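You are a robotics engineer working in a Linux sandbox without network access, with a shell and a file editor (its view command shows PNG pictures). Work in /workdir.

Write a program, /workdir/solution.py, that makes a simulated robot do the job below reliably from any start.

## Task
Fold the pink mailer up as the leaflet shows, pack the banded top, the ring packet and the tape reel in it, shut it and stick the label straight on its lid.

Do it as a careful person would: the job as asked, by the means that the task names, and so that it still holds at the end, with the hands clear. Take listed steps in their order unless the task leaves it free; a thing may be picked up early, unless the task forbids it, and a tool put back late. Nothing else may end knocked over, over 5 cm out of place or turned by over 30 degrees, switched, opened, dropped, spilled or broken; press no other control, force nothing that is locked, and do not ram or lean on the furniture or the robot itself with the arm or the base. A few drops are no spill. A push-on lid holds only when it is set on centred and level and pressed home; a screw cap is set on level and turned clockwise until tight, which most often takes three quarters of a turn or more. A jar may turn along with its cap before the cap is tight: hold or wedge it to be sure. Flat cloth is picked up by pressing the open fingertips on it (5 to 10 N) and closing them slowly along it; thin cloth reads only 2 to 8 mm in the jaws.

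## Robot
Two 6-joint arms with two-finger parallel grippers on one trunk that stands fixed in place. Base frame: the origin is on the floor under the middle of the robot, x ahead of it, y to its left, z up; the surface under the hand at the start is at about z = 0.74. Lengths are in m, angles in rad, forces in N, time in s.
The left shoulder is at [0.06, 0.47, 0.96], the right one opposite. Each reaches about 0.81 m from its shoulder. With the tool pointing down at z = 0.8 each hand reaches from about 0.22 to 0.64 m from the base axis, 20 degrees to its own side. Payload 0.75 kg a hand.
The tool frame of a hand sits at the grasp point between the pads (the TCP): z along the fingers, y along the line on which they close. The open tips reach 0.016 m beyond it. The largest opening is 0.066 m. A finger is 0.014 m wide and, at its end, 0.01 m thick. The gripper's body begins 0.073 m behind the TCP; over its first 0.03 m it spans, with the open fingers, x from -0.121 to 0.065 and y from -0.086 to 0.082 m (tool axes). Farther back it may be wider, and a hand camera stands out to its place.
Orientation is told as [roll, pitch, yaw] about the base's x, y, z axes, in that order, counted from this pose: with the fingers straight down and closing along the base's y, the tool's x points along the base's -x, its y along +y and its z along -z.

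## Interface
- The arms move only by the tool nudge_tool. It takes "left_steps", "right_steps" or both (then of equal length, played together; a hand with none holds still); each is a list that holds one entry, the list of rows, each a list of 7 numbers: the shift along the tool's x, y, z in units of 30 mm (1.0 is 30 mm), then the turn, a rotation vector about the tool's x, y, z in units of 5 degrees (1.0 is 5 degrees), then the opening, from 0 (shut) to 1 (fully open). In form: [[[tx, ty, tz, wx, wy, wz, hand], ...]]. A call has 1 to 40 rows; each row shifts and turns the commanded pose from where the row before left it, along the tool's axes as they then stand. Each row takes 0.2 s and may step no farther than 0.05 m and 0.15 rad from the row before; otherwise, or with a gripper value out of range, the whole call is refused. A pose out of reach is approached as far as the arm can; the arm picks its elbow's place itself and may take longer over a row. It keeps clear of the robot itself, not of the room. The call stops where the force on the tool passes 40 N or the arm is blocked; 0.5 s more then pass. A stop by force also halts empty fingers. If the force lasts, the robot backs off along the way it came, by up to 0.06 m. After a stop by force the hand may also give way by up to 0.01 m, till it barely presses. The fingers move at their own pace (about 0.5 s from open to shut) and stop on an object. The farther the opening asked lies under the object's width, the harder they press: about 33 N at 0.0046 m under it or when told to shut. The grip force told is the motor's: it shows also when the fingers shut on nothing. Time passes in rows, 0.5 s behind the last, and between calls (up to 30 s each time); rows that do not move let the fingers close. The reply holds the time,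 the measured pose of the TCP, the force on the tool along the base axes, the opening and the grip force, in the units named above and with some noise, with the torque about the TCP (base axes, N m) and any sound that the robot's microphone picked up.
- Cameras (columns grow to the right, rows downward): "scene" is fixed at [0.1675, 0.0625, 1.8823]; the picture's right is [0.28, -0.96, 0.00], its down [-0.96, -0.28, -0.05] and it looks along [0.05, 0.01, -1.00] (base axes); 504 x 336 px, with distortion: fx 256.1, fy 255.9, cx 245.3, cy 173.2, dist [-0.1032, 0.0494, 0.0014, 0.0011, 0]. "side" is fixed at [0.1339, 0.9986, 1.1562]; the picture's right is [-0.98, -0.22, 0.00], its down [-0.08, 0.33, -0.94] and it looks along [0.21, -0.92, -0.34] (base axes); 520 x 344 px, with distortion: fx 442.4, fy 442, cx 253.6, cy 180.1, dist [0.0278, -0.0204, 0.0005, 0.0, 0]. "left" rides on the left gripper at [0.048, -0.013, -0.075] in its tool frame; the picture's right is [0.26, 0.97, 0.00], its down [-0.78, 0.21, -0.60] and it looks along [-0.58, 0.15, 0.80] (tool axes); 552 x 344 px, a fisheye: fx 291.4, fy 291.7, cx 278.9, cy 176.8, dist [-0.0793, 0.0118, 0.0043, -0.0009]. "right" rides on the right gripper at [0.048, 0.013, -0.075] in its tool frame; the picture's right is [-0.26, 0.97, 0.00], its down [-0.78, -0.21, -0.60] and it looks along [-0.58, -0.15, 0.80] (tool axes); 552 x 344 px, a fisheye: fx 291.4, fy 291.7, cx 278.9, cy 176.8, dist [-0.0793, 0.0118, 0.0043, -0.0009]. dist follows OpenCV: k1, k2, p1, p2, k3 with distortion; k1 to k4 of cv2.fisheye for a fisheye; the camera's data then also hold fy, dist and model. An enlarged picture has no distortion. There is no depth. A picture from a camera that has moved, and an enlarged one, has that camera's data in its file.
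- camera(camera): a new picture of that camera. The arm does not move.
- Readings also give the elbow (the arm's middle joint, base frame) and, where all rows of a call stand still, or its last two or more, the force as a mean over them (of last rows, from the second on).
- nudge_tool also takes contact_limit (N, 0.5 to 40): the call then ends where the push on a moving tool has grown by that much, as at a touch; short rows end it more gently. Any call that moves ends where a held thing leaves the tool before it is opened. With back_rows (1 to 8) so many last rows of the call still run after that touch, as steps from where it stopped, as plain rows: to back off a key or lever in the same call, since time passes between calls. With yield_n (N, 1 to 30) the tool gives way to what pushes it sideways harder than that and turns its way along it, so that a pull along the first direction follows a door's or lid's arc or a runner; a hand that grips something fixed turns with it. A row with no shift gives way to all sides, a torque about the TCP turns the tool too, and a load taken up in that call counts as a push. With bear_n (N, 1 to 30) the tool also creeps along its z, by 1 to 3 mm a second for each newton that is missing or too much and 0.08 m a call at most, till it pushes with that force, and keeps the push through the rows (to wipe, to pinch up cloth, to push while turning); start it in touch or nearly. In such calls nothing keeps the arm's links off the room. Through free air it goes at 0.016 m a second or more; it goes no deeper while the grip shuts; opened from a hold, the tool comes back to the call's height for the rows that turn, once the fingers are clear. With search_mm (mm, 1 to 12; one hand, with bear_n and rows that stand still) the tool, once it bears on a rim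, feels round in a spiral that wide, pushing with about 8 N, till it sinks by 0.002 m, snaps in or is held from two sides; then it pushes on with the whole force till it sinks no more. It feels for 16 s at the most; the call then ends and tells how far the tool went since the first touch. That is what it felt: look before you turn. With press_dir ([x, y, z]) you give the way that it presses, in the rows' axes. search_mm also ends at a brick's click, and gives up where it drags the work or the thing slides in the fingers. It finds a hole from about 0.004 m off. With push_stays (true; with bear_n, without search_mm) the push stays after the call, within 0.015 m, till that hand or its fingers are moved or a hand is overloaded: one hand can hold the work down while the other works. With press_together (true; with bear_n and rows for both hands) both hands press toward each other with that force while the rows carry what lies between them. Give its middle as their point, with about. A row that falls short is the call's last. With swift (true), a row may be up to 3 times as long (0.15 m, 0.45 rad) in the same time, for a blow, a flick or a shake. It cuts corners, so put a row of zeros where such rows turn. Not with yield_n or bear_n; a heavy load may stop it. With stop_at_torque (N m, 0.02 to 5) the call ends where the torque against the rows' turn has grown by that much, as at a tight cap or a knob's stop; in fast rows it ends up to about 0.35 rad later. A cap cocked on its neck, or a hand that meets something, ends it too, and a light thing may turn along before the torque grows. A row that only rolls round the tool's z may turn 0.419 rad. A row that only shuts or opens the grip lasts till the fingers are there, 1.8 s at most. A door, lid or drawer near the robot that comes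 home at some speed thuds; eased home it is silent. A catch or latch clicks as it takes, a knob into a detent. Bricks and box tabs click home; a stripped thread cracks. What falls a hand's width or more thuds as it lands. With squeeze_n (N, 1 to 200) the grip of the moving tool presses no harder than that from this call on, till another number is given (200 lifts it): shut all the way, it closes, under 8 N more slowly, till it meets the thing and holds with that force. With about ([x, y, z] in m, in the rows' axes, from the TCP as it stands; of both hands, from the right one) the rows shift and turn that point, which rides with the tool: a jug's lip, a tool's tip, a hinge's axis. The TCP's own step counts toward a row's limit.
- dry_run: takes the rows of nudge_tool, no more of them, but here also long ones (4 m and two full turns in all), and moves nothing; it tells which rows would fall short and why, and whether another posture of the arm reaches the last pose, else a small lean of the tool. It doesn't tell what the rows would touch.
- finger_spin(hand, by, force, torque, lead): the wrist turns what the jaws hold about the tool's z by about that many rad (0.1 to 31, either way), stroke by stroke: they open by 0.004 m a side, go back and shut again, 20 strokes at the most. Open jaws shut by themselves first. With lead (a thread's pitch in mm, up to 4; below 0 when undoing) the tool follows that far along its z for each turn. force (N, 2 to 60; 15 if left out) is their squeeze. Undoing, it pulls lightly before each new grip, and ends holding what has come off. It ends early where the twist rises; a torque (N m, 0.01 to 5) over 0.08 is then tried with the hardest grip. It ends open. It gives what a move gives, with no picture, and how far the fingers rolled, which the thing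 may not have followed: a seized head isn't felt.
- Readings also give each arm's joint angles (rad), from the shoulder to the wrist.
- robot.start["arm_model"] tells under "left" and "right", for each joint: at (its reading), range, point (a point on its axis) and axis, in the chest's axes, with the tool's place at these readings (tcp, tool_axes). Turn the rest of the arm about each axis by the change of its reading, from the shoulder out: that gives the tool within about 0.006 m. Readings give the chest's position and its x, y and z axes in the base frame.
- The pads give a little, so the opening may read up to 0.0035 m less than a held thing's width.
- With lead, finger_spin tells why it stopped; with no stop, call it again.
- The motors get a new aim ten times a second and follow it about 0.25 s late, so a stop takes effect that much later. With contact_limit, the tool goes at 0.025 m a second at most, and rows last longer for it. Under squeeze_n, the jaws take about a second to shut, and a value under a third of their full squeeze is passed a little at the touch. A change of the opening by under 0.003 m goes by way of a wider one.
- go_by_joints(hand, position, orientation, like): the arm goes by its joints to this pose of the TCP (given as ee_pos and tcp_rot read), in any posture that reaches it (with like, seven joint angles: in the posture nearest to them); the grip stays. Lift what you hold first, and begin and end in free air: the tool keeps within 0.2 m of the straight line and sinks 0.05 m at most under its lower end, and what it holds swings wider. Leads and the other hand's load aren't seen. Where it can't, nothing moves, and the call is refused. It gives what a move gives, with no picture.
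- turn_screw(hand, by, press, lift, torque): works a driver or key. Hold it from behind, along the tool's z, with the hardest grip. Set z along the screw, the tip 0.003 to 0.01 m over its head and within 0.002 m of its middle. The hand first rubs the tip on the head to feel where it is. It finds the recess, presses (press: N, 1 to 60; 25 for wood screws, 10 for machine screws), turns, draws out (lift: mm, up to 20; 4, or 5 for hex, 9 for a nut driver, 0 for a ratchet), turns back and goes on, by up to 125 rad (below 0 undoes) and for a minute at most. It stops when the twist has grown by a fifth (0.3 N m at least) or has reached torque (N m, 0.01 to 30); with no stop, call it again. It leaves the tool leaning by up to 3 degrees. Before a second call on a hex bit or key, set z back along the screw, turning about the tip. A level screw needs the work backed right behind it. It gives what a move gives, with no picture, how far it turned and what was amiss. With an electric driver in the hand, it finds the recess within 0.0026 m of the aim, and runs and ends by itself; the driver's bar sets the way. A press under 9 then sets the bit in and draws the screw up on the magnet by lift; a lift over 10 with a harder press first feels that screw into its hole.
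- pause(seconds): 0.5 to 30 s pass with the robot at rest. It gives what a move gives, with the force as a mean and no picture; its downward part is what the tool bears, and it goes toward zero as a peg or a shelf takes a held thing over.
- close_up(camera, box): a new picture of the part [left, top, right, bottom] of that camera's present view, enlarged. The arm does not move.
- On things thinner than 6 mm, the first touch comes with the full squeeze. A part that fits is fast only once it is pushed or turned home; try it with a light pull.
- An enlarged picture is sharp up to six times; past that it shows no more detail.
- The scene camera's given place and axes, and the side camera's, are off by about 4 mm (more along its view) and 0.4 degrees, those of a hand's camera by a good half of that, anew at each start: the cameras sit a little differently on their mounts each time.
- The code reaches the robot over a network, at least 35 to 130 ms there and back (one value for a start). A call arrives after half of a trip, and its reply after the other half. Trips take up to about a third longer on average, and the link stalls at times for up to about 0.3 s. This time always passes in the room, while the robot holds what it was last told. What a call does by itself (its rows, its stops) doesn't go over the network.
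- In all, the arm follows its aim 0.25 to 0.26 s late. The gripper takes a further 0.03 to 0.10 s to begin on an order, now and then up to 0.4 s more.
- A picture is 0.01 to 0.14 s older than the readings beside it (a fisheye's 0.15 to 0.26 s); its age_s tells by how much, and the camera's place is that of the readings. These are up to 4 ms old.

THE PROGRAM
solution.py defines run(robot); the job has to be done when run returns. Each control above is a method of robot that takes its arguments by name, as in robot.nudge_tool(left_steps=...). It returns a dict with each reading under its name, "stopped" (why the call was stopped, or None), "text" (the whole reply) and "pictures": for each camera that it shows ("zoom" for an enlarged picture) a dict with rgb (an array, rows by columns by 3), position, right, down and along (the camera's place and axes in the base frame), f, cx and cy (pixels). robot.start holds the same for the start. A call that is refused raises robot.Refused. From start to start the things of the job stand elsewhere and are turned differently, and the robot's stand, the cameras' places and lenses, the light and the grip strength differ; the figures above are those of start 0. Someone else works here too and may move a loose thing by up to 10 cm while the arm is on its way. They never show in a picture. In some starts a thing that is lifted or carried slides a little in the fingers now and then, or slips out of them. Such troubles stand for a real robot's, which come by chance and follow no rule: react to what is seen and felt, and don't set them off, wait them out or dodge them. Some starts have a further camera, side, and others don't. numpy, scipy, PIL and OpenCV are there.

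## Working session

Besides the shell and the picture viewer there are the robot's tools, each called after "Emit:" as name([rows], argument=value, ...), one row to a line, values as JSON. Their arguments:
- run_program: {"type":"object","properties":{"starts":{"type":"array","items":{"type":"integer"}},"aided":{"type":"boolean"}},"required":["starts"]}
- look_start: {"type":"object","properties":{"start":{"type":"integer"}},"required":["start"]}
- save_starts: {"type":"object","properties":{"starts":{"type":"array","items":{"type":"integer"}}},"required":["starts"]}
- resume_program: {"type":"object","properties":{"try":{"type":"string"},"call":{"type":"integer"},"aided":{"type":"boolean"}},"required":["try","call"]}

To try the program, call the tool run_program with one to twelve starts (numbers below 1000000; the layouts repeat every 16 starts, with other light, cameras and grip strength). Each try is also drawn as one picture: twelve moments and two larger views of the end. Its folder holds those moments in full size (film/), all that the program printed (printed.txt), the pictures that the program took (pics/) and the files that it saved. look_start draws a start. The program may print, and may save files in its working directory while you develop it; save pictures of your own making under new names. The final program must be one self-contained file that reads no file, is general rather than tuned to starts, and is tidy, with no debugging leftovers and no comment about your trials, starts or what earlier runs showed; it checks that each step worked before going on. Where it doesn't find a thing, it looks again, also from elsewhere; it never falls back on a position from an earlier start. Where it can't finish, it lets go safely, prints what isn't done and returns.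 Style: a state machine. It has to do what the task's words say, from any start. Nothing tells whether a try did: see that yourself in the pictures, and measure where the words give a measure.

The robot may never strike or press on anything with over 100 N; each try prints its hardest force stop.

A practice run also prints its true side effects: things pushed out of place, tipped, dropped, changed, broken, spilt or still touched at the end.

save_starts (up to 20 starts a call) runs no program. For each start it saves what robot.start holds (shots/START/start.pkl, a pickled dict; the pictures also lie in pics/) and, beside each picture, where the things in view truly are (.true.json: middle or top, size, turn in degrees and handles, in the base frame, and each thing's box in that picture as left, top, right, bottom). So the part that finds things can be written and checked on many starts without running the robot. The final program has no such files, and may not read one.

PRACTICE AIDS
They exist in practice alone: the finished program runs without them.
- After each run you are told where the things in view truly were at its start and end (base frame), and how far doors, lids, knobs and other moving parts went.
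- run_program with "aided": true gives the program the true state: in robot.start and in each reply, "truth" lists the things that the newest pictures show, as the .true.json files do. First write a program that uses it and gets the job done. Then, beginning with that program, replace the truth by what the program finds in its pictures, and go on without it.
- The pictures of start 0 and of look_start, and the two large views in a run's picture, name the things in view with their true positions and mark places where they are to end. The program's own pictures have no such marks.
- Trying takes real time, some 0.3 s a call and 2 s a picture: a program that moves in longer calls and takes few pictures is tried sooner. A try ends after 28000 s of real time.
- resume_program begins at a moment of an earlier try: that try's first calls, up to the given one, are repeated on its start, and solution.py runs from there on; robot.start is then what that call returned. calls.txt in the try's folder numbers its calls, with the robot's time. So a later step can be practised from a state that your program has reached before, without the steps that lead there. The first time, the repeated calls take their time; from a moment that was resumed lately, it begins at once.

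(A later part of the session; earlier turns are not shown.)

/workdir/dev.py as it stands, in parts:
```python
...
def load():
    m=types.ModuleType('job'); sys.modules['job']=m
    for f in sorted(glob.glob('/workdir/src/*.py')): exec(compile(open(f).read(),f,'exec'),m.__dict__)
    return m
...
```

View /workdir/v/a.png

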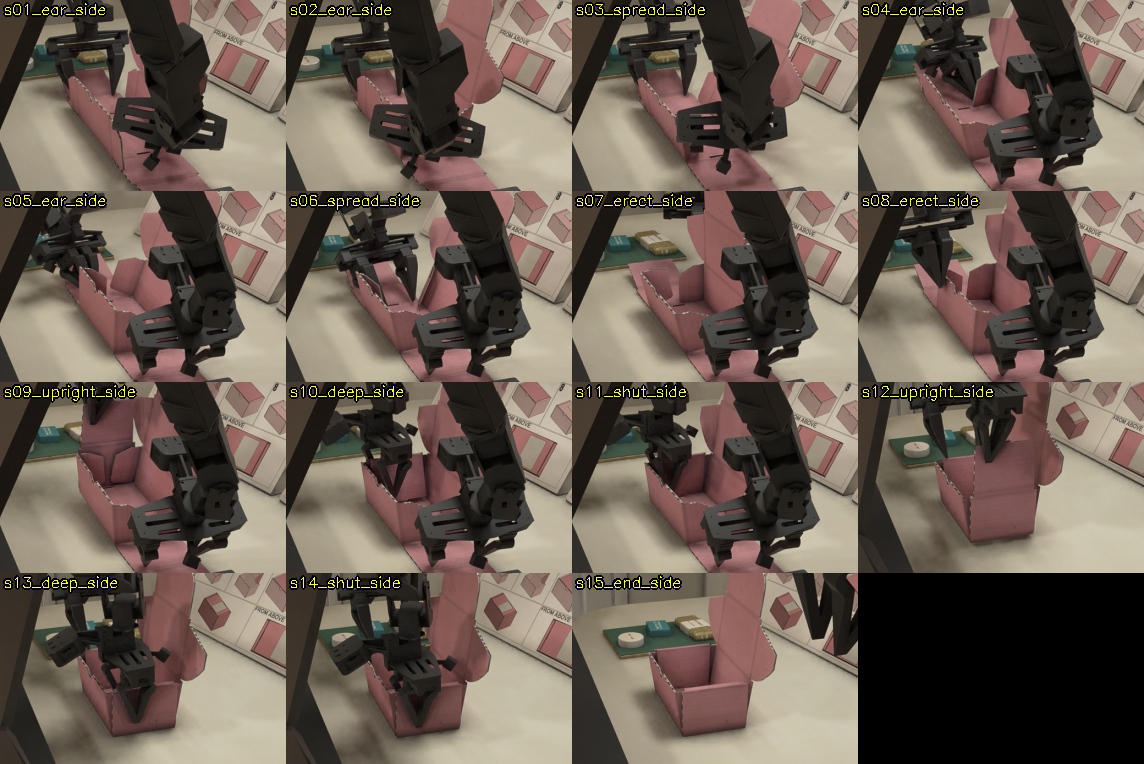

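```bash
cd /workdir; ls shots | tr '\n' ' '; python - <<'E'
import json,glob,cv2,numpy as np
ims=[]
for s in range(16):
    f=glob.glob(f'shots/{s}/pics/*scene.png')[0]; T=json.load(open(f[:-4]+'.true.json'))
    T=T if isinstance(T,list) else T.get('things',T)
    d={t['name']:t for t in T}
    if s==0:
        for n in ('banded top','ring packet','tape reel','label','label feeder','small green board'): print(d.get(n))
        print(list(d))
    print(s,*['%s %s %d'%(n[:3],np.round(np.array(d[n]['centre'])*1000).astype(int),d[n]['yaw']) for n in ('banded top','ring packet','tape reel','small green board','label','label feeder') if n in d])
    ims.append(cv2.imread(f))
cv2.imwrite('v/a.png',np.vstack([np.hstack([cv2.resize(im[60:260,90:420],None,fx=1.2,fy=1.2,interpolation=cv2.INTER_CUBIC) for im in ims[i:i+3]]) for i in (0,3,6,9)]))
E
```

```text
0 1 10 11 12 13 14 15 2 3 4 5 6 7 8 9 {'name': 'banded top', 'centre': [0.398, 0.374, 0.757], 'size': [0.115, 0.05, 0.017], 'yaw': -94.0, 'tilt': 0, 'foot_top_z': [0.749, 0.766], 'box': [178, 109, 205, 127]}
{'name': 'ring packet', 'centre': [0.309, 0.486, 0.748], 'size': [0.058, 0.042, 0.016], 'yaw': 176.0, 'tilt': 0, 'foot_top_z': [0.74, 0.756], 'box': [156, 122, 170, 138]}
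{'name': 'tape reel', 'centre': [0.251, 0.37, 0.757], 'size': [0.05, 0.05, 0.016], 'yaw': -98.0, 'tilt': 0, 'foot_top_z': [0.749, 0.765], 'box': [176, 143, 188, 155]}
{'name': 'label', 'centre': [0.276, -0.337, 0.815], 'size': [0.06, 0.085, 0.0], 'yaw': -91.0, 'tilt': 0, 'foot_top_z': [0.814, 0.816], 'box': [333, 177, 351, 200]}
None
None
['pink mailer', 'banded top', 'pink mailer inside', 'ring packet', 'tape reel', 'label', 'pink mailer back wall', 'pink mailer right back ear', 'pink mailer left back ear', 'pink mailer front wall', 'pink mailer right outer wall', 'pink mailer left outer wall', 'pink mailer lid', 'pink mailer right front ear', 'pink mailer left front ear', 'pink mailer right wall top']
0 ban [398 374 757] -94 rin [309 486 748] 176 tap [251 370 757] -98 lab [ 276 -337  815] -91
1 ban [451 558 748] 163 rin [350 440 757] -98 tap [263 293 750] 0 sma [355 420 744] -90 lab [ 329 -308  815] -92
2 ban [423 333 757] -91 rin [350 359 757] -103 tap [276 321 757] -95 lab [ 274 -375  815] -90
3 ban [421 354 757] -90 rin [439 490 748] -4 tap [275 341 757] -94 sma [352 360 744] -94 lab [ 324 -325  815] -90
4 ban [434 316 757] -83 rin [358 332 757] -95 tap [291 283 757] -87 sma [364 312 744] -87 lab [ 328 -437  815] -89
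5 ban [447 372 757] -83 rin [372 389 757] -95 tap [304 341 757] -87 sma [378 369 744] -87 lab [ 325 -325  815] -90
6 ban [478 328 757] -102 rin [412 368 757] -114 tap [332 345 757] -106 sma [411 348 744] -106 lab [ 325 -375  815] -90
7 ban [418 318 757] -94 rin [347 349 757] -106 tap [271 314 757] -98 sma [349 328 744] -98 lab [ 275 -375  815] -90
8 ban [469 357 757] -84 rin [395 529 748] 124 tap [325 326 757] -88 sma [399 354 744] -88 lab [ 326 -347  815] -88
9 ban [426 525 754] 14 rin [505 423 757] -113 tap [426 398 757] -105 lab [ 375 -325  815] -90
10 ban [422 396 757] -81 rin [268 511 748] -83 tap [279 359 757] -85 sma [352 390 744] -85 lab [ 274 -325  815] -90
11 ban [537 413 754] -3 rin [422 336 757] -95 tap [354 288 757] -87 sma [428 316 744] -87 lab [ 325 -364  815] -91
12 ban [413 353 757] -89 rin [278 512 748] 108 tap [267 335 757] -93 sma [343 356 744] -93 lab [ 274 -325  815] -90
13 ban [424 330 757] -87 rin [349 351 757] -99 tap [279 306 757] -91 sma [354 331 744] -91 lab [ 274 -425  815] -90
14 ban [425 420 757] -86 rin [468 588 748] 168 tap [261 298 750] -71 lab [ 325 -275  815] -90
15 ban [475 413 757] -85 rin [474 567 748] -56 tap [330 386 757] -89 sma [405 412 744] -89 lab [ 374 -275  815] -90
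```

View /workdir/v/a.png

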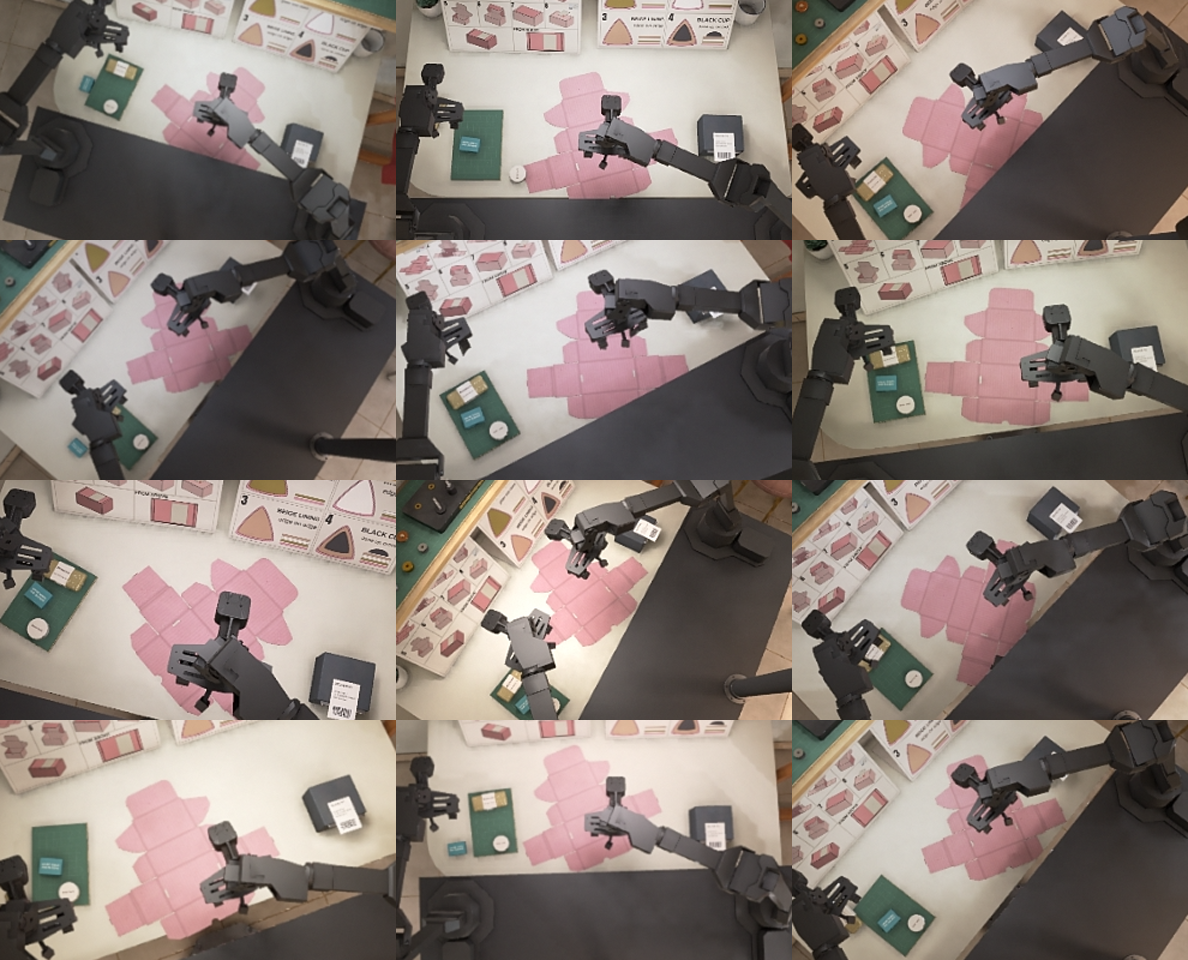

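```bash
cd /workdir; ls; wc -l src/*.py *.py; cat src/a_base.py
```

```text
__pycache__
an1.py
an2.py
an3.py
an4.py
an5.py
an6.py
an7.py
an8.py
cal.pkl
clear.py
dev.py
kin.py
kq.py
lay.py
mont.py
opt.py
pics
pr.sh
r.py
rect0.py
runs
s_ears.py
sh.py
shots
solution.py
src
stages.py
start0
t1.py
t2.py
t3.py
t4.py
t5.py
t6.py
v
vis.py
  391 src/a_base.py
  275 src/b_move.py
  464 src/c_job.py
   15 an1.py
   19 an2.py
   36 an3.py
   34 an4.py
   16 an5.py
   16 an6.py
   32 an7.py
   23 an8.py
   42 clear.py
  119 dev.py
   33 kin.py
   13 kq.py
   27 lay.py
   17 mont.py
   21 opt.py
    5 r.py
   38 rect0.py
   17 s_ears.py
    8 sh.py
    5 solution.py
   47 stages.py
   11 t1.py
    8 t2.py
   26 t3.py
   24 t4.py
   13 t5.py
   20 t6.py
   67 vis.py
 1882 total
import re

import cv2
import numpy as np
from scipy.ndimage import map_coordinates
from scipy.optimize import least_squares
from scipy.spatial.transform import Rotation

MM = 0.001
TABLE = 0.74
HANDS = ("left", "right")
SIGN = {"left": -1, "right": 1}
EX, EY, EZ = np.eye(3)
DOWN = np.diag([-1.0, 1.0, -1.0])


class Trouble(Exception):
    """A step that could not be done."""


class Stopped(Trouble):
    """A move that the robot ended early."""


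def vec(*x):
    return np.array(x, float)


def unit(v):
    v = np.asarray(v, float)
    return v / (np.linalg.norm(v, axis=-1, keepdims=True) + 1e-12)


def turn(v):
    return Rotation.from_rotvec(v).as_matrix()


def turn_of(R):
    return Rotation.from_matrix(R).as_rotvec()


def rot_y(a):
    c, s = np.cos(a), np.sin(a)
    return np.array([[c, 0, s], [0, 1, 0], [-s, 0, c]])


def rot_z(a):
    c, s = np.cos(a), np.sin(a)
    return np.array([[c, -s, 0], [s, c, 0], [0, 0, 1]])


def wrap(a, period=2 * np.pi):
    return (a + period / 2) % period - period / 2


def sind(a):
    return np.sin(np.radians(a))


def cosd(a):
    return np.cos(np.radians(a))


# ---------------------------------------------------------------- arms

class Arm:
    """Kinematics of one arm, with its joints' offsets, sag and friction. Poses are those of the fingertips."""

    UPPER = vec(0.05955, 0, 0.3)
    FOREARM, TO_TCP, TO_TIP = 0.3, 0.1997, 0.2157
    LOW = vec(-3.05, -1.81, 0.04, -3.05, -1.83, -3.05)
    HIGH = vec(3.05, 1.22, 3.10, 3.05, 2.19, 3.05)
    STIFFNESS = vec(80, 265, 340, 30, 90, 30)
    PLAY = vec(2.5, 0, 0, 3, 3.5, 3.3) * 1e-3

    def __init__(self, hand, start):
        self.hand, self.side = hand, SIGN[hand]
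        self.shoulder = np.array(start["chest position"]) + vec(0.06, -0.47 * self.side, 0)
        self.mirror = vec(self.side, 1, 1, self.side, 1, self.side)
        self.offset = np.zeros(6)
        self.mount = np.zeros(6)
        self.lag = np.array([[0, 3.7, 3.3, 12, 7, 0], [0, 0.7, -0.2, 12, 7, 0]]) * 1e-3
        self.lag_samples = np.ones((2, 6))
        self.bias = np.zeros(6)
        self.lean = np.zeros(6)
        self.travel = np.zeros(6)
        self.force = np.zeros(3)
        self.grip = 1.0
        self.read(start)
        self.aim = self.q.copy()
        self.command = self.q.copy()

    def read(self, reply):
        self.reading = np.delete(reply[self.hand + "_joint angles"], 2)
        self.width = reply[self.hand + "_width"]
        self.load = np.array(reply[self.hand + "_force"])

    @property
    def q(self):
        return self.reading + self.offset

    def chain(self, q, length=TO_TIP):
        q = q * self.mirror
        R0 = rot_z(q[0])
        R1 = R0 @ rot_y(q[1])
        elbow = self.shoulder + R1 @ self.UPPER
        R2 = R1 @ rot_y(q[2])
        wrist = elbow + R2[:, 2] * self.FOREARM
        R3 = R2 @ rot_z(q[3])
        R = R3 @ rot_y(q[4]) @ rot_z(q[5])
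        points = np.array([self.shoulder, self.shoulder, elbow, wrist, wrist, wrist])
        axes = np.array([EZ, R0[:, 1], R0[:, 1], R2[:, 2], R3[:, 1], R[:, 2]]) * self.mirror[:, None]
        return wrist + R[:, 2] * length, R, points, axes

    def pose(self, q=None):
        return self.chain(self.q if q is None else q)[:2]

    def solve(self, p, R, near):
        """Joint angles for a pose, in the posture nearest to `near`; None if there are none."""
        w = p - R[:, 2] * self.TO_TIP - self.shoulder
        upper, d = np.linalg.norm(self.UPPER), np.linalg.norm(w)
        if not 0.1 < d < upper + self.FOREARM - 1e-4:
            return None
        crook = np.arctan2(self.UPPER[0], self.UPPER[2])
        bend = np.arccos((d * d - upper ** 2 - self.FOREARM ** 2) / (2 * upper * self.FOREARM))
        lift = np.arctan2(self.FOREARM * np.sin(bend), upper + self.FOREARM * np.cos(bend))
        q0, q1, q2 = np.arctan2(w[1], w[0]), np.arctan2(np.hypot(w[0], w[1]), w[2]) - lift - crook, bend + crook
        W = (rot_z(q0) @ rot_y(q1 + q2)).T @ R
        q3, q4, q5 = np.arctan2(W[1, 2], W[0, 2]), np.arccos(np.clip(W[2, 2], -1, 1)), np.arctan2(W[2, 1], -W[2, 0])
        both = [vec(q0, q1, q2, q3, q4, q5) * self.mirror,
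                vec(q0, q1, q2, wrap(q3 + np.pi), -q4, wrap(q5 + np.pi)) * self.mirror]
        q = min(both, key=lambda x: np.abs(x - near).sum())
        return q if (q > self.LOW).all() and (q < self.HIGH).all() else None

    def weight(self, q):
        """The torques that gravity puts on the joints."""
        p, R, points, axes = self.chain(q)
        masses = ((0.8, (points[1] + points[2]) / 2, 1), (0.7, (points[2] + 2 * points[3]) / 3, 2),
                  (0.3, points[3], 3), (0.9, p - 0.126 * R[:, 2] - 0.01 * R[:, 0], 5))
        torque = np.zeros(6)
        for mass, centre, last in masses:
            torque[:last + 1] += (np.cross(centre - points, -9.81 * mass * EZ) * axes).sum(1)[:last + 1]
        return torque

    def trail(self, q, lean):
        """How far the joints rest from their command, having last moved in the directions `lean`."""
        return self.weight(q) * (self.lag[0] * (1 - lean) + self.lag[1] * (1 + lean)) / 2 - self.PLAY * lean

    def learn(self):
        """Refine the shoulder's and the elbow's friction from a move that has just ended in free air."""
        for j in (1, 2):
            if abs(self.travel[j]) > 0.015:
                k = int(self.travel[j] > 0)
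                self.lag_samples[k, j] += 1
                seen = (self.reading[j] - self.command[j]) / self.weight(self.q)[j]
                self.lag[k, j] += (seen - self.lag[k, j]) / min(self.lag_samples[k, j], 8)

    def halted(self):
        """After a stop, the commanded pose is the measured one."""
        self.command, self.aim, self.force, self.lean = self.reading, self.q, np.zeros(3), np.zeros(6)

    def row_to(self, q, grip, force):
        """The row that brings the joints to q and pushes with `force`, with sag and friction allowed for."""
        step = q - self.aim
        self.lean = np.clip(self.lean + step / 0.002, -1, 1)
        self.travel = np.where(self.travel * step < 0, 0, self.travel) + step
        p, _, points, axes = self.chain(q)
        push = (np.cross(p - points, force) * axes).sum(1) / self.STIFFNESS
        command = q - self.offset - self.trail(q, self.lean) - self.bias + push
        p0, R0 = self.chain(self.command, self.TO_TCP)[:2]
        p1, R1 = self.chain(command, self.TO_TCP)[:2]
        self.aim, self.command, self.grip, self.force = q, command, grip, force
        return [*(R0.T @ (p1 - p0) / 0.03), *(np.degrees(turn_of(R0.T @ R1)) / 5), float(grip)]


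# ---------------------------------------------------------------- pictures

class View:
    """A picture with the place of its camera."""

    def __init__(self, picture):
        self.data = {k: v for k, v in picture.items() if k != "rgb"}
        self.rgb = picture["rgb"]
        u, _, vt = np.linalg.svd(np.array([picture["right"], picture["down"], picture["along"]]).T)
        self.R, self.t = u @ vt, np.array(picture["position"])
        self.told = self.R, self.t
        smooth = cv2.GaussianBlur(self.rgb.astype(np.float32), (0, 0), 0.7)
        self.light = smooth.mean(2)
        self.pink = (smooth[..., 0] - smooth[..., 1]) / (self.light + 20)
        self.evidence = np.where(self.pink > 0.2, 1, np.where(self.light > 75, -1, 0)).astype(np.int8)

    def project(self, P, R=None, t=None):
        X = (np.asarray(P) - (self.t if t is None else t)) @ (self.R if R is None else R)
        d, k = self.data, self.data.get("dist")
        if d.get("model") == "fisheye":
            r = np.hypot(X[..., 0], X[..., 1]) + 1e-12
            a = np.minimum(np.arctan2(r, X[..., 2]), 1.4)
            s = a * (1 + k[0] * a ** 2 + k[1] * a ** 4 + k[2] * a ** 6 + k[3] * a ** 8) / r
            x, y = X[..., 0] * s, X[..., 1] * s
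        else:
            z = np.maximum(X[..., 2], 1e-3)
            x, y = X[..., 0] / z, X[..., 1] / z
            if d.get("model") == "radial":
                r2 = x * x + y * y
                s = 1 + k[0] * r2 + k[1] * r2 ** 2 + k[4] * r2 ** 3
                x, y = (x * s + 2 * k[2] * x * y + k[3] * (r2 + 2 * x * x),
                        y * s + k[2] * (r2 + 2 * y * y) + 2 * k[3] * x * y)
        return np.stack([d["f"] * x + d["cx"], d.get("fy", d["f"]) * y + d["cy"]], -1)

    def inside(self, q, margin=2):
        h, w = self.light.shape
        return (q[..., 0] > margin) & (q[..., 0] < w - 1 - margin) & (q[..., 1] > margin) & (q[..., 1] < h - 1 - margin)

    @staticmethod
    def sample(image, q):
        return map_coordinates(image, [q[..., 1], q[..., 0]], order=1, mode="nearest")

    def pink_edges(self, q, normal, reach):
        """For each pixel q: how far along its normal the pink ends, and whether it does."""
        s, k = np.arange(-reach - 2.5, reach + 2.51, 0.5), 5
        xy = q[:, None] + normal[:, None] * s[None, :, None]
        pink, light = self.sample(self.pink, xy), self.sample(self.light, xy)
        drop = (pink[:, :-2 * k] - pink[:, 2 * k:]) * (light[:, 2 * k:] > 70) * (light[:, :-2 * k] > 60)
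        first, rows = np.argmax(drop - 0.0005 * np.abs(s[k:-k]), 1), np.arange(len(q))
        step = (pink * (light + 20))[rows[:, None], first[:, None] + np.arange(2 * k + 1)]
        share = np.clip((step - step[:, -1:]) / (step[:, :1] - step[:, -1:] + 1e-6), 0, 1).sum(1)
        return s[first] + 0.5 * (share - 0.5), self.inside(xy).all(1) & (drop[rows, first] > 0.1)

    def match_outline(self, P, N, reach):
        """Which points P of a flat outline with normals N show as an edge, with the edge's pixels and normals."""
        q = self.project(P)
        along = self.project(P + np.cross(N, EZ) * MM) - q
        normal = unit(np.stack([along[:, 1], -along[:, 0]], 1))
        normal *= np.sign((normal * (self.project(P + N * MM) - q)).sum(1))[:, None]
        shift, seen = self.pink_edges(q, normal, reach)
        seen &= (P - self.t) @ self.R[:, 2] > 0.03
        return seen, (q + normal * shift[:, None])[seen], normal[seen]


# ---------------------------------------------------------------- the flat blank
# The mailer's frame: u to its right, v to its back, w up, in mm from the middle of the floor's underside.

CARD = 2.7
BLANK_HALF = [
    [(0, -110.6), (5.6, -112.2), (9.5, -115.8), (11, -121.3), (80, -121.3)],
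    [(81, -119.4), (99.2, -118.1), (124, -103.8), (124, -55.8), (120, -51.5)],
    [(125, -50.4), (156.3, -50.4)], [(157, -46.3), (232.8, -43), (232.8, -11)],
    [(232.8, 11), (232.8, 43), (157, 46.3)], [(156.3, 50.4), (125, 50.4)],
    [(120, 52), (124, 56.5), (124, 104), (99.4, 118.5), (82, 119.6)],
    [(76, 125), (82, 125.7), (93, 129.3), (103.4, 134.7), (113.8, 142), (125, 152.4), (135.2, 164.2), (135.2, 187),
     (73, 210)],
    [(67, 219), (67, 262), (65.3, 269.8), (60.5, 277), (53.5, 281.6), (45.5, 283.3), (0, 283.3)]]


def blank_outline(step=4):
    P, N = [], []
    for line in BLANK_HALF:
        for a, b in zip(np.array(line), np.array(line[1:])):
            n, d = max(1, int(np.linalg.norm(b - a) / step)), unit(b - a)
            for t in (np.arange(n) + 0.5) / n:
                u, v = a + (b - a) * t
                P += [(u, v, CARD), (-u, v, CARD)]
                N += [(d[1], -d[0], 0), (-d[1], -d[0], 0)]
    return np.array(P), np.array(N)


class Place:
    """Where the mailer stands: the middle of its floor, and its turn from square to the robot."""

    def __init__(self, x, y, yaw):
        self.x = vec(x, y, yaw)
        self.origin, self.R = vec(x, y, TABLE), rot_z(yaw - np.pi / 2)

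    def at(self, P):
        return np.asarray(P, float) * MM @ self.R.T + self.origin

    def local(self, P):
        return (np.asarray(P) - self.origin) @ self.R / MM


# ---------------------------------------------------------------- the mailer as hinged panels

def panel_table():
    """name: (parent, a point of the crease, the way out from it, outline), all as they lie in the flat blank."""
    def both(half):
        return half + [(-u, v) for u, v in half[::-1] if u]

    ear = [(80, 51.7), (120, 51.7), (124, 56), (124, 104), (99.3, 118.3), (80, 119.6)]
    table = {
        "floor": (None, None, None, both([(83.2, -49), (83.2, 49)])),
        "front": ("floor", (0, -49), (0, -1), both(BLANK_HALF[0] + [(80, -49)])),
        "back": ("floor", (0, 49), (0, 1), both([(80, 49), (80, 122.2)])),
        "lid": ("back", (0, 122.2), (0, 1), both([(72.5, 122.2), (72.5, 217.3)])),
        "tuck": ("lid", (0, 217.3), (0, 1), both([(67, 217.3)] + BLANK_HALF[-1][1:-1]))}
    for side, s in SIGN.items():
        for name, parent, u, outline in (
                ("front ear", "front", 80, [(u, -v) for u, v in ear[::-1]]),
                ("back ear", "back", 80, ear),
                ("wing", "lid", 72.5, [(72.5, 125)] + BLANK_HALF[-2][1:-1] + [(72.5, 210.2)]),
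                ("outer", "floor", 83.2, [(83.2, -50.4), (156.2, -50.4), (156.2, 50.4), (83.2, 50.4)]),
                ("top", side + " outer", 156.2, [(156.2, -46.3), (163, -46.3), (163, 46.3), (156.2, 46.3)]),
                ("inner", side + " top", 163, [(163, -46.3), (232.8, -43), (232.8, 43), (163, 46.3)])):
            table[side + " " + name] = (parent, (s * u, 0), (s, 0), [(s * u, v) for u, v in outline[::s]])
    return table


PANELS = panel_table()


def panel_frames(folds):
    """For each panel, the turn and shift that take it from the flat blank to where these folds (degrees) put it."""
    frames = {"floor": (np.eye(3), np.zeros(3))}
    for name, (parent, crease, out, _) in PANELS.items():
        if parent:
            R0, t0 = frames[parent]
            R, c = turn(vec(out[1], -out[0], 0) * np.radians(folds.get(name, 0))), vec(*crease, CARD / 2)
            frames[name] = R0 @ R, R0 @ (c - R @ c) + t0
    return frames


def panel_rims(step=5):
    """Points round each panel's outline, the directions along it, and the panels they belong to."""
    points, along, owner = [], [], []
    for i, (_, _, _, outline) in enumerate(PANELS.values()):
        corners = np.array(outline, float)
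        for a, b in zip(corners, np.roll(corners, -1, 0)):
            n = int(np.ceil(np.linalg.norm(b - a) / step))
            points += [a + (b - a) * t for t in np.arange(n) / n]
            along += [(b - a) / n] * n
            owner += [i] * n
    return np.array(points), np.array(along), np.array(owner)


RIM, RIM_STEP, RIM_OWNER = panel_rims()


def rim_points(place, folds, eye, shift=0.0):
    """The rims of the faces that the mailer turns toward an eye, in the base frame."""
    frames = panel_frames(folds)
    R, t = (np.array([frames[name][k] for name in PANELS]) for k in (0, 1))
    upper = ((place.local(eye) - t) * R[:, :, 2]).sum(1) > CARD / 2
    flat = np.c_[RIM + shift * RIM_STEP, CARD * upper[RIM_OWNER]]
    return place.at(np.einsum("nij,nj->ni", R[RIM_OWNER], flat) + t[RIM_OWNER])


def silhouette(view, place, folds):
    q = np.round(np.clip(view.project(rim_points(place, folds, view.t)), -2000, 2000) * 16).astype(np.int32)
    mask = np.zeros(view.light.shape, np.uint8)
    for i in range(len(PANELS)):
        cv2.fillPoly(mask, [q[RIM_OWNER == i]], 1, shift=4)
    return mask


def likeness(views, place, folds):
    """How much pink the mailer's silhouette covers, less the bright background that it covers."""
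    return sum(float(view.evidence[silhouette(view, place, folds) > 0].sum()) for view in views)


def scan_fold(views, place, folds, name, angles):
    return max(angles, key=lambda a: likeness(views, place, {**folds, name: a}))


def fit_mailer(views, place, folds, loose=(), reaches=(8, 4, 3), slack=0.01):
    """Fit the place and the folds named in `loose` to the pink edges in some views.
    Gives both, how uncertain each loose fold is, and the number of edge points that agree."""
    def model(x):
        return Place(*x[:3]), {**folds, **dict(zip(loose, x[3:]))}

    x = guess = np.r_[place.x, [folds.get(name, 0) for name in loose]]
    prior = np.r_[slack, slack, 8 * slack, [20] * len(loose)]
    for reach in reaches:
        matches = []
        for view in views:
            mask, P = silhouette(view, *model(x)), rim_points(*model(x), view.t, 0.5)
            q = view.project(P)
            along = view.project(rim_points(*model(x), view.t, 0.7)) - q
            normal = unit(np.c_[along[:, 1], -along[:, 0]])
            ahead, behind = (view.sample(mask.astype(np.float32), q + s * 3 * normal) for s in (1, -1))
            normal *= np.sign(behind - ahead)[:, None]
            shift, seen = view.pink_edges(q, normal, reach)
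            seen &= (np.abs(behind - ahead) > 0.9) & ((P - view.t) @ view.R[:, 2] > 0.03)
            matches.append((view, seen, (q + normal * shift[:, None])[seen], normal[seen]))

        def misfit(y):
            return np.concatenate([((view.project(rim_points(*model(y), view.t, 0.5)[seen]) - edge) * normal).sum(1)
                                   for view, seen, edge, normal in matches] + [(y - guess) / prior * 0.5])

        fit = least_squares(misfit, x, loss="cauchy", f_scale=max(reach / 5, 0.7), x_scale=prior, max_nfev=12)
        x = fit.x
    doubt = np.sqrt(np.diag(np.linalg.inv(fit.jac.T @ fit.jac + np.diag(0.01 / prior ** 2))))
    return *model(x), dict(zip(loose, doubt[3:])), int((np.abs(fit.fun[:-len(x)]) < 1.2).sum())
```

```bash
cd /workdir; cat src/b_move.py
```

```text
# ---------------------------------------------------------------- moving and looking

def tool(azimuth, tilt, spin=0):
    """Tool axes in the mailer's frame, for a right hand. The hand leans by `tilt` degrees toward `azimuth`
    (0 is right, -90 the front); with no spin the fingers close level and the camera is underneath."""
    return rot_z(np.radians(azimuth)) @ rot_y(np.radians(tilt)) @ np.diag([1.0, -1, -1]) @ rot_z(np.radians(spin))


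def pad_tool(facing, out, side=0, camera=-90):
    """Tool axes with the fingers closing along the azimuth `facing`. The hand leans that way by `out` degrees, and by
    `side` degrees toward its camera, which stands `camera` degrees round from there."""
    return rot_z(np.radians(facing)) @ rot_y(np.radians(out)) @ tool(camera, side)


def pad_corner(R, grip, outward):
    """From the middle of the hand: the lower corner of the outer finger's pad, with the height of the lowest point."""
    y = R[:, 1] * np.sign(R[:, 1] @ outward)
    corner = 33 * grip * y - 7 * R[:, 0] * np.sign(R[2, 0].round(6))
    return corner + EZ * min(0, 10 * y[2])


def finger_shape(fingers):
    """Points on the edges of the fingers named by 1 and -1 (mm, in the tool's axes, from the inner edge of the end)."""
    z = np.arange(0, 90, 2.0)
    wide, thick = np.minimum(28, 7 + z * 0.32), np.clip(0.45 * z, 10, 26)
    return np.concatenate([np.c_[sx * x, sy * y, -z] for sx in (1, -1) for sy in fingers
                           for x, y in ((wide, 0 * z), (7 + 0 * z, thick), ((wide + 7) / 2, thick / 2))])


def against(R, folds, panels, uv, finger=0, grip=0.0, face=-1):
    """Where the hand is when a finger (0 for both, shut) touches, over `uv`, the outer face of some panels that lie
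    in one plane. With face=1 it is the inner face."""
    axes, shift = panel_frames(folds)[panels[0]]
    points = finger_shape([finger] if finger else [1, -1]) @ R.T @ axes + vec(*uv, 0)
    outlines = [np.array(PANELS[name][3], np.float32) for name in panels]
    over = [any(cv2.pointPolygonTest(o, (u, v), False) >= 0 for o in outlines) for u, v, _ in points]
    height = CARD * (face > 0) - face * (face * points[over, 2]).min()
    return axes @ vec(*uv, height) + shift - R[:, 1] * 33 * grip * finger


class Way:
    """A waypoint of the fingertips in the base frame. What is left out stays as it was."""

    def __init__(self, p=None, R=None, grip=None, force=None, speed=0.08, rows=1):
        self.p, self.R, self.grip, self.force, self.speed, self.rows = p, R, grip, force, speed, rows


class Body:
    """Both arms and the cameras."""

    def __init__(self, robot):
        self.robot = robot
        self.arms = {h: Arm(h, robot.start) for h in HANDS}
        self.scene = View(robot.start["pictures"]["scene"])
        self.scene_error = np.zeros(6)
        self.reply = robot.start
        self.clicks = 0

    def call(self, name, **arguments):
        reply = getattr(self.robot, name)(**arguments)
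        self.clicks += len(re.findall(r"heard:.*click", reply["text"]))
        if "left_joint angles" in reply:
            self.reply = reply
            for arm in self.arms.values():
                arm.read(reply)
        return reply

    def jump(self, hand, p, R, like=None):
        """Go through free air by the joints. This also ties the commanded pose to a known one."""
        arm = self.arms[hand]
        q = arm.solve(p, R, vec(1, 0.5, 1.5, 0, 1, 0) if like is None else like)
        if q is None:
            raise Trouble("the %s hand cannot reach a pose it needs" % hand)
        command = q - arm.offset - arm.trail(q, 0)
        tcp, axes = arm.chain(command, arm.TO_TCP)[:2]
        self.call("go_by_joints", hand=hand, position=tcp.tolist(), like=np.insert(command, 2, 0).tolist(),
                  orientation=Rotation.from_matrix(axes @ DOWN).as_euler("xyz").tolist())
        arm.command, arm.aim, arm.force, arm.bias, arm.travel = command, arm.q, np.zeros(3), np.zeros(6), np.zeros(6)
        arm.lean = np.clip((q - arm.q) / (arm.trail(q, 0) - arm.trail(q, 1)), -1, 1)

    def leg(self, arm, state, way):
        """A function giving (p, R, grip, force) part of the way to a waypoint, and how many rows it needs."""
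        q, grip0, force0 = state
        p0, R0 = arm.pose(q)
        p1, R1 = p0 if way.p is None else way.p, R0 if way.R is None else way.R
        grip1, force1 = grip0 if way.grip is None else way.grip, force0 if way.force is None else way.force
        twist = turn_of(R0.T @ R1)
        rows = max(way.rows, np.linalg.norm(p1 - p0) / (0.2 * way.speed), np.linalg.norm(twist) / 0.09,
                   np.linalg.norm(force1 - force0) / 4)
        notches = max(1, int(abs(grip1 - grip0) / 0.065))
        return (lambda t: (p0 + (p1 - p0) * t, R0 @ turn(twist * t),
                           grip1 + (grip0 - grip1) * np.floor((1 - t) * notches + 0.49) / notches,
                           force0 + (force1 - force0) * t)), int(np.ceil(rows - 1e-6))

    def plan(self, ways):
        """Joint angles, grips and forces, row by row, for lists of waypoints that the hands pass together."""
        state = {h: (self.arms[h].aim, self.arms[h].grip, self.arms[h].force) for h in ways}
        steps = {h: [] for h in ways}
        for i in range(max(map(len, ways.values()))):
            legs = {h: self.leg(self.arms[h], state[h], w[i] if i < len(w) else Way()) for h, w in ways.items()}
            n = max(rows for _, rows in legs.values())
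            for rows in (n, 2 * n, 4 * n):
                paths = {h: self.joint_path(self.arms[h], state[h][0], part, rows) for h, (part, _) in legs.items()}
                if all(paths.values()):
                    break
            else:
                raise Trouble("a hand cannot follow its path")
            for h, path in paths.items():
                steps[h] += path
                state[h] = path[-1]
        return steps

    @staticmethod
    def joint_path(arm, q, part, rows):
        path = []
        for t in np.arange(1, rows + 1) / rows:
            p, R, grip, force = part(t)
            before, q = q, arm.solve(p, R, q)
            if q is None or np.abs(q - before).max() > 0.2:
                return None
            path.append((q, grip, force))
        return path

    def move(self, ways, free=False, holding=False, **options):
        """Pass the waypoints. `free` says that the hands end touching nothing, `holding` that they carry a thing."""
        steps = self.plan(ways)
        for h in steps:
            self.arms[h].travel = np.zeros(6)
            if free:
                self.arms[h].bias = np.zeros(6)
        first = 0
        while first < max(map(len, steps.values())):
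            rows = {h + "_steps": [[self.arms[h].row_to(*s) for s in steps[h][first:first + 40]]] for h in steps}
            reply = self.call("nudge_tool", **rows, **options)
            if not reply["stopped"]:
                first += 40
                continue
            for h in steps:
                self.arms[h].halted()
            row = re.search(r"in row (\d+)", reply["stopped"])
            if holding or not row or "held thing left" not in reply["stopped"]:
                raise Stopped(reply["stopped"])
            first += max(1, int(row.group(1)) - 1)
        for h in steps if free else ():
            self.arms[h].learn()

    def error(self, hand):
        """How far the fingertips are from where they were sent."""
        arm = self.arms[hand]
        return arm.pose()[0] - arm.pose(arm.aim)[0]

    def settle(self, *hands, within=1.5 * MM):
        """Work off what friction has left of the last move. Only for hands that touch nothing."""
        for _ in range(3):
            off = [h for h in hands if np.linalg.norm(self.error(h)) > within]
            if not off:
                return
            rows = {}
            for h in off:
                arm = self.arms[h]
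                goal, miss = arm.aim, arm.q - arm.aim
                sliding = (miss * arm.lean < 0) & (np.abs(arm.lean) > 0.9)
                arm.bias += 0.5 * miss * sliding
                arm.aim = goal + miss * (np.abs(miss) > 0.0008)
                rows[h + "_steps"] = [[arm.row_to(goal, arm.grip, arm.force)]]
            self.call("nudge_tool", **rows)

    def picture(self, camera, box=None):
        if box is None:
            view = View(self.call("camera", camera=camera)["pictures"][camera])
        else:
            view = View(self.call("close_up", camera=camera, box=[int(round(x)) for x in box])["pictures"]["zoom"])
        view.camera = camera
        view.reading = self.arms[camera].reading if camera in self.arms else None
        self.correct(view)
        return view

    def correct(self, view):
        """Put the camera of a view where it truly was."""
        R, t = view.told
        if view.camera in self.arms:
            arm = self.arms[view.camera]
            view.R, view.t = hand_camera(arm, view, arm.offset, arm.mount)
        elif view.camera == "scene":
            view.R, view.t = turn(self.scene_error[:3]) @ R, t + self.scene_error[3:]

    def from_above(self, points, margin=0.02):
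        """An enlarged scene picture that holds these points."""
        q = self.scene.project(points)
        pad = margin * self.scene.data["f"] / np.linalg.norm(np.mean(points, 0) - self.scene.t)
        h, w = self.scene.light.shape
        low, high = np.maximum(q.min(0) - pad, 0), np.minimum(q.max(0) + pad, [w, h])
        return self.picture("scene", [*low, *high])


def hand_camera(arm, view, offset, mount):
    p0, R0 = arm.pose(view.reading)
    p1, R1 = arm.pose(view.reading + offset)
    return R1 @ turn(mount[:3]) @ R0.T @ view.told[0], p1 + R1 @ (R0.T @ (view.told[1] - p0) + mount[3:])


def find_blank(view):
    """The place of the flat blank, by laying its shape over the pink of a picture in all turns."""
    cell = 0.004
    xs, ys = np.arange(-0.1, 0.85, cell), np.arange(-0.6, 0.6, cell)
    q = view.project(np.stack(np.meshgrid(xs, ys, [TABLE + CARD * MM], indexing="ij"), -1)[:, :, 0])
    pink = view.sample(view.pink, q)
    bright = view.inside(q) & (view.sample(view.light, q) > 75)
    level = np.median(pink[bright]) + 0.1
    score = np.where(bright, np.where(pink > level, 1.0, -1.0), 0).astype(np.float32)
    half = np.array([p for line in BLANK_HALF for p in line])
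    shape = np.r_[half, half[::-1] * [-1, 1]]
    best = (-np.inf,)
    for yaw in np.radians(np.arange(-70, 71, 2)):
        pattern = np.zeros((161, 161), np.float32)
        corners = np.c_[shape, np.zeros(len(shape))] @ rot_z(yaw - np.pi / 2).T * MM / cell + 80
        cv2.fillPoly(pattern, [np.round(corners[:, 1::-1]).astype(np.int32)], 1)
        fit = cv2.filter2D(score, -1, pattern, borderType=cv2.BORDER_CONSTANT) / pattern.sum()
        i, j = np.unravel_index(fit.argmax(), fit.shape)
        best = max(best, (fit[i, j], xs[i], ys[j], yaw))
    return fit_blank(view, Place(*best[1:])) if best[0] > 0.5 else None


def fit_blank(view, place, reaches=(10, 5, 3)):
    P, N = blank_outline()
    for reach in reaches:
        seen, edge, normal = view.match_outline(place.at(P), N @ place.R.T, reach)
        if seen.sum() < 60:
            return None
        fit = least_squares(lambda x: ((view.project(Place(*x).at(P[seen])) - edge) * normal).sum(1), place.x,
                            loss="cauchy", f_scale=reach / 8, x_scale=0.01)
        place = Place(*fit.x)
    return place


def locate_camera(view, place):
    """Move a view's camera to where the flat blank says it is; gives the weight matrix of that pose, or None."""
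    P, N = blank_outline()
    P, N = place.at(P), N @ place.R.T
    for reach in (36, 24, 14, 8, 5, 4):
        seen, edge, normal = view.match_outline(P, N, reach)
        if seen.sum() < 40:
            return None

        def misfit(x):
            q = view.project(P[seen], turn(x[:3]) @ view.R, view.t + x[3:])
            return np.r_[((q - edge) * normal).sum(1), x[:3] * 3, x[3:] * 30]

        fit = least_squares(misfit, np.zeros(6), loss="soft_l1" if reach > 10 else "cauchy", f_scale=reach / 10,
                            x_scale=0.01)
        view.R, view.t = turn(fit.x[:3]) @ view.R, view.t + fit.x[3:]
    if (np.abs(fit.fun[:-6]) < 0.5).sum() < max(90, 0.75 * seen.sum()):
        return None
    spread = np.linalg.inv(fit.jac.T @ fit.jac) * 0.36 + np.diag([0.001 ** 2] * 3 + [0.0003 ** 2] * 3)
    return np.linalg.cholesky(np.linalg.inv(spread)).T


def calibrate(body, place, views):
    """Fit the joints' offsets, the cameras' mounts and the blank's place to located hand pictures."""
    def misfit(x):
        true, out = Place(*(place.x + x[24:])), []
        spin = true.R @ place.R.T
        for view, weight in views:
            own = x[:12] if view.camera == "left" else x[12:24]
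            R, t = hand_camera(body.arms[view.camera], view, own[:6], own[6:])
            out += list(weight @ np.r_[turn_of(spin @ view.R @ R.T), true.at(place.local(view.t)) - t])
        return np.r_[out, x / np.r_[np.tile([0.015, 0.006, 0.008, 0.04, 0.04, 0.04] + [0.003] * 6, 2), [0.01] * 3]]

    fit = least_squares(misfit, np.zeros(27), loss="soft_l1", x_scale=0.01)
    for arm, own in zip(body.arms.values(), (fit.x[:12], fit.x[12:24])):
        arm.aim = arm.aim + own[:6] - arm.offset
        arm.offset, arm.mount = own[:6], own[6:]
    return Place(*(place.x + fit.x[24:])), np.sqrt(np.mean(fit.fun[:-27] ** 2))
```

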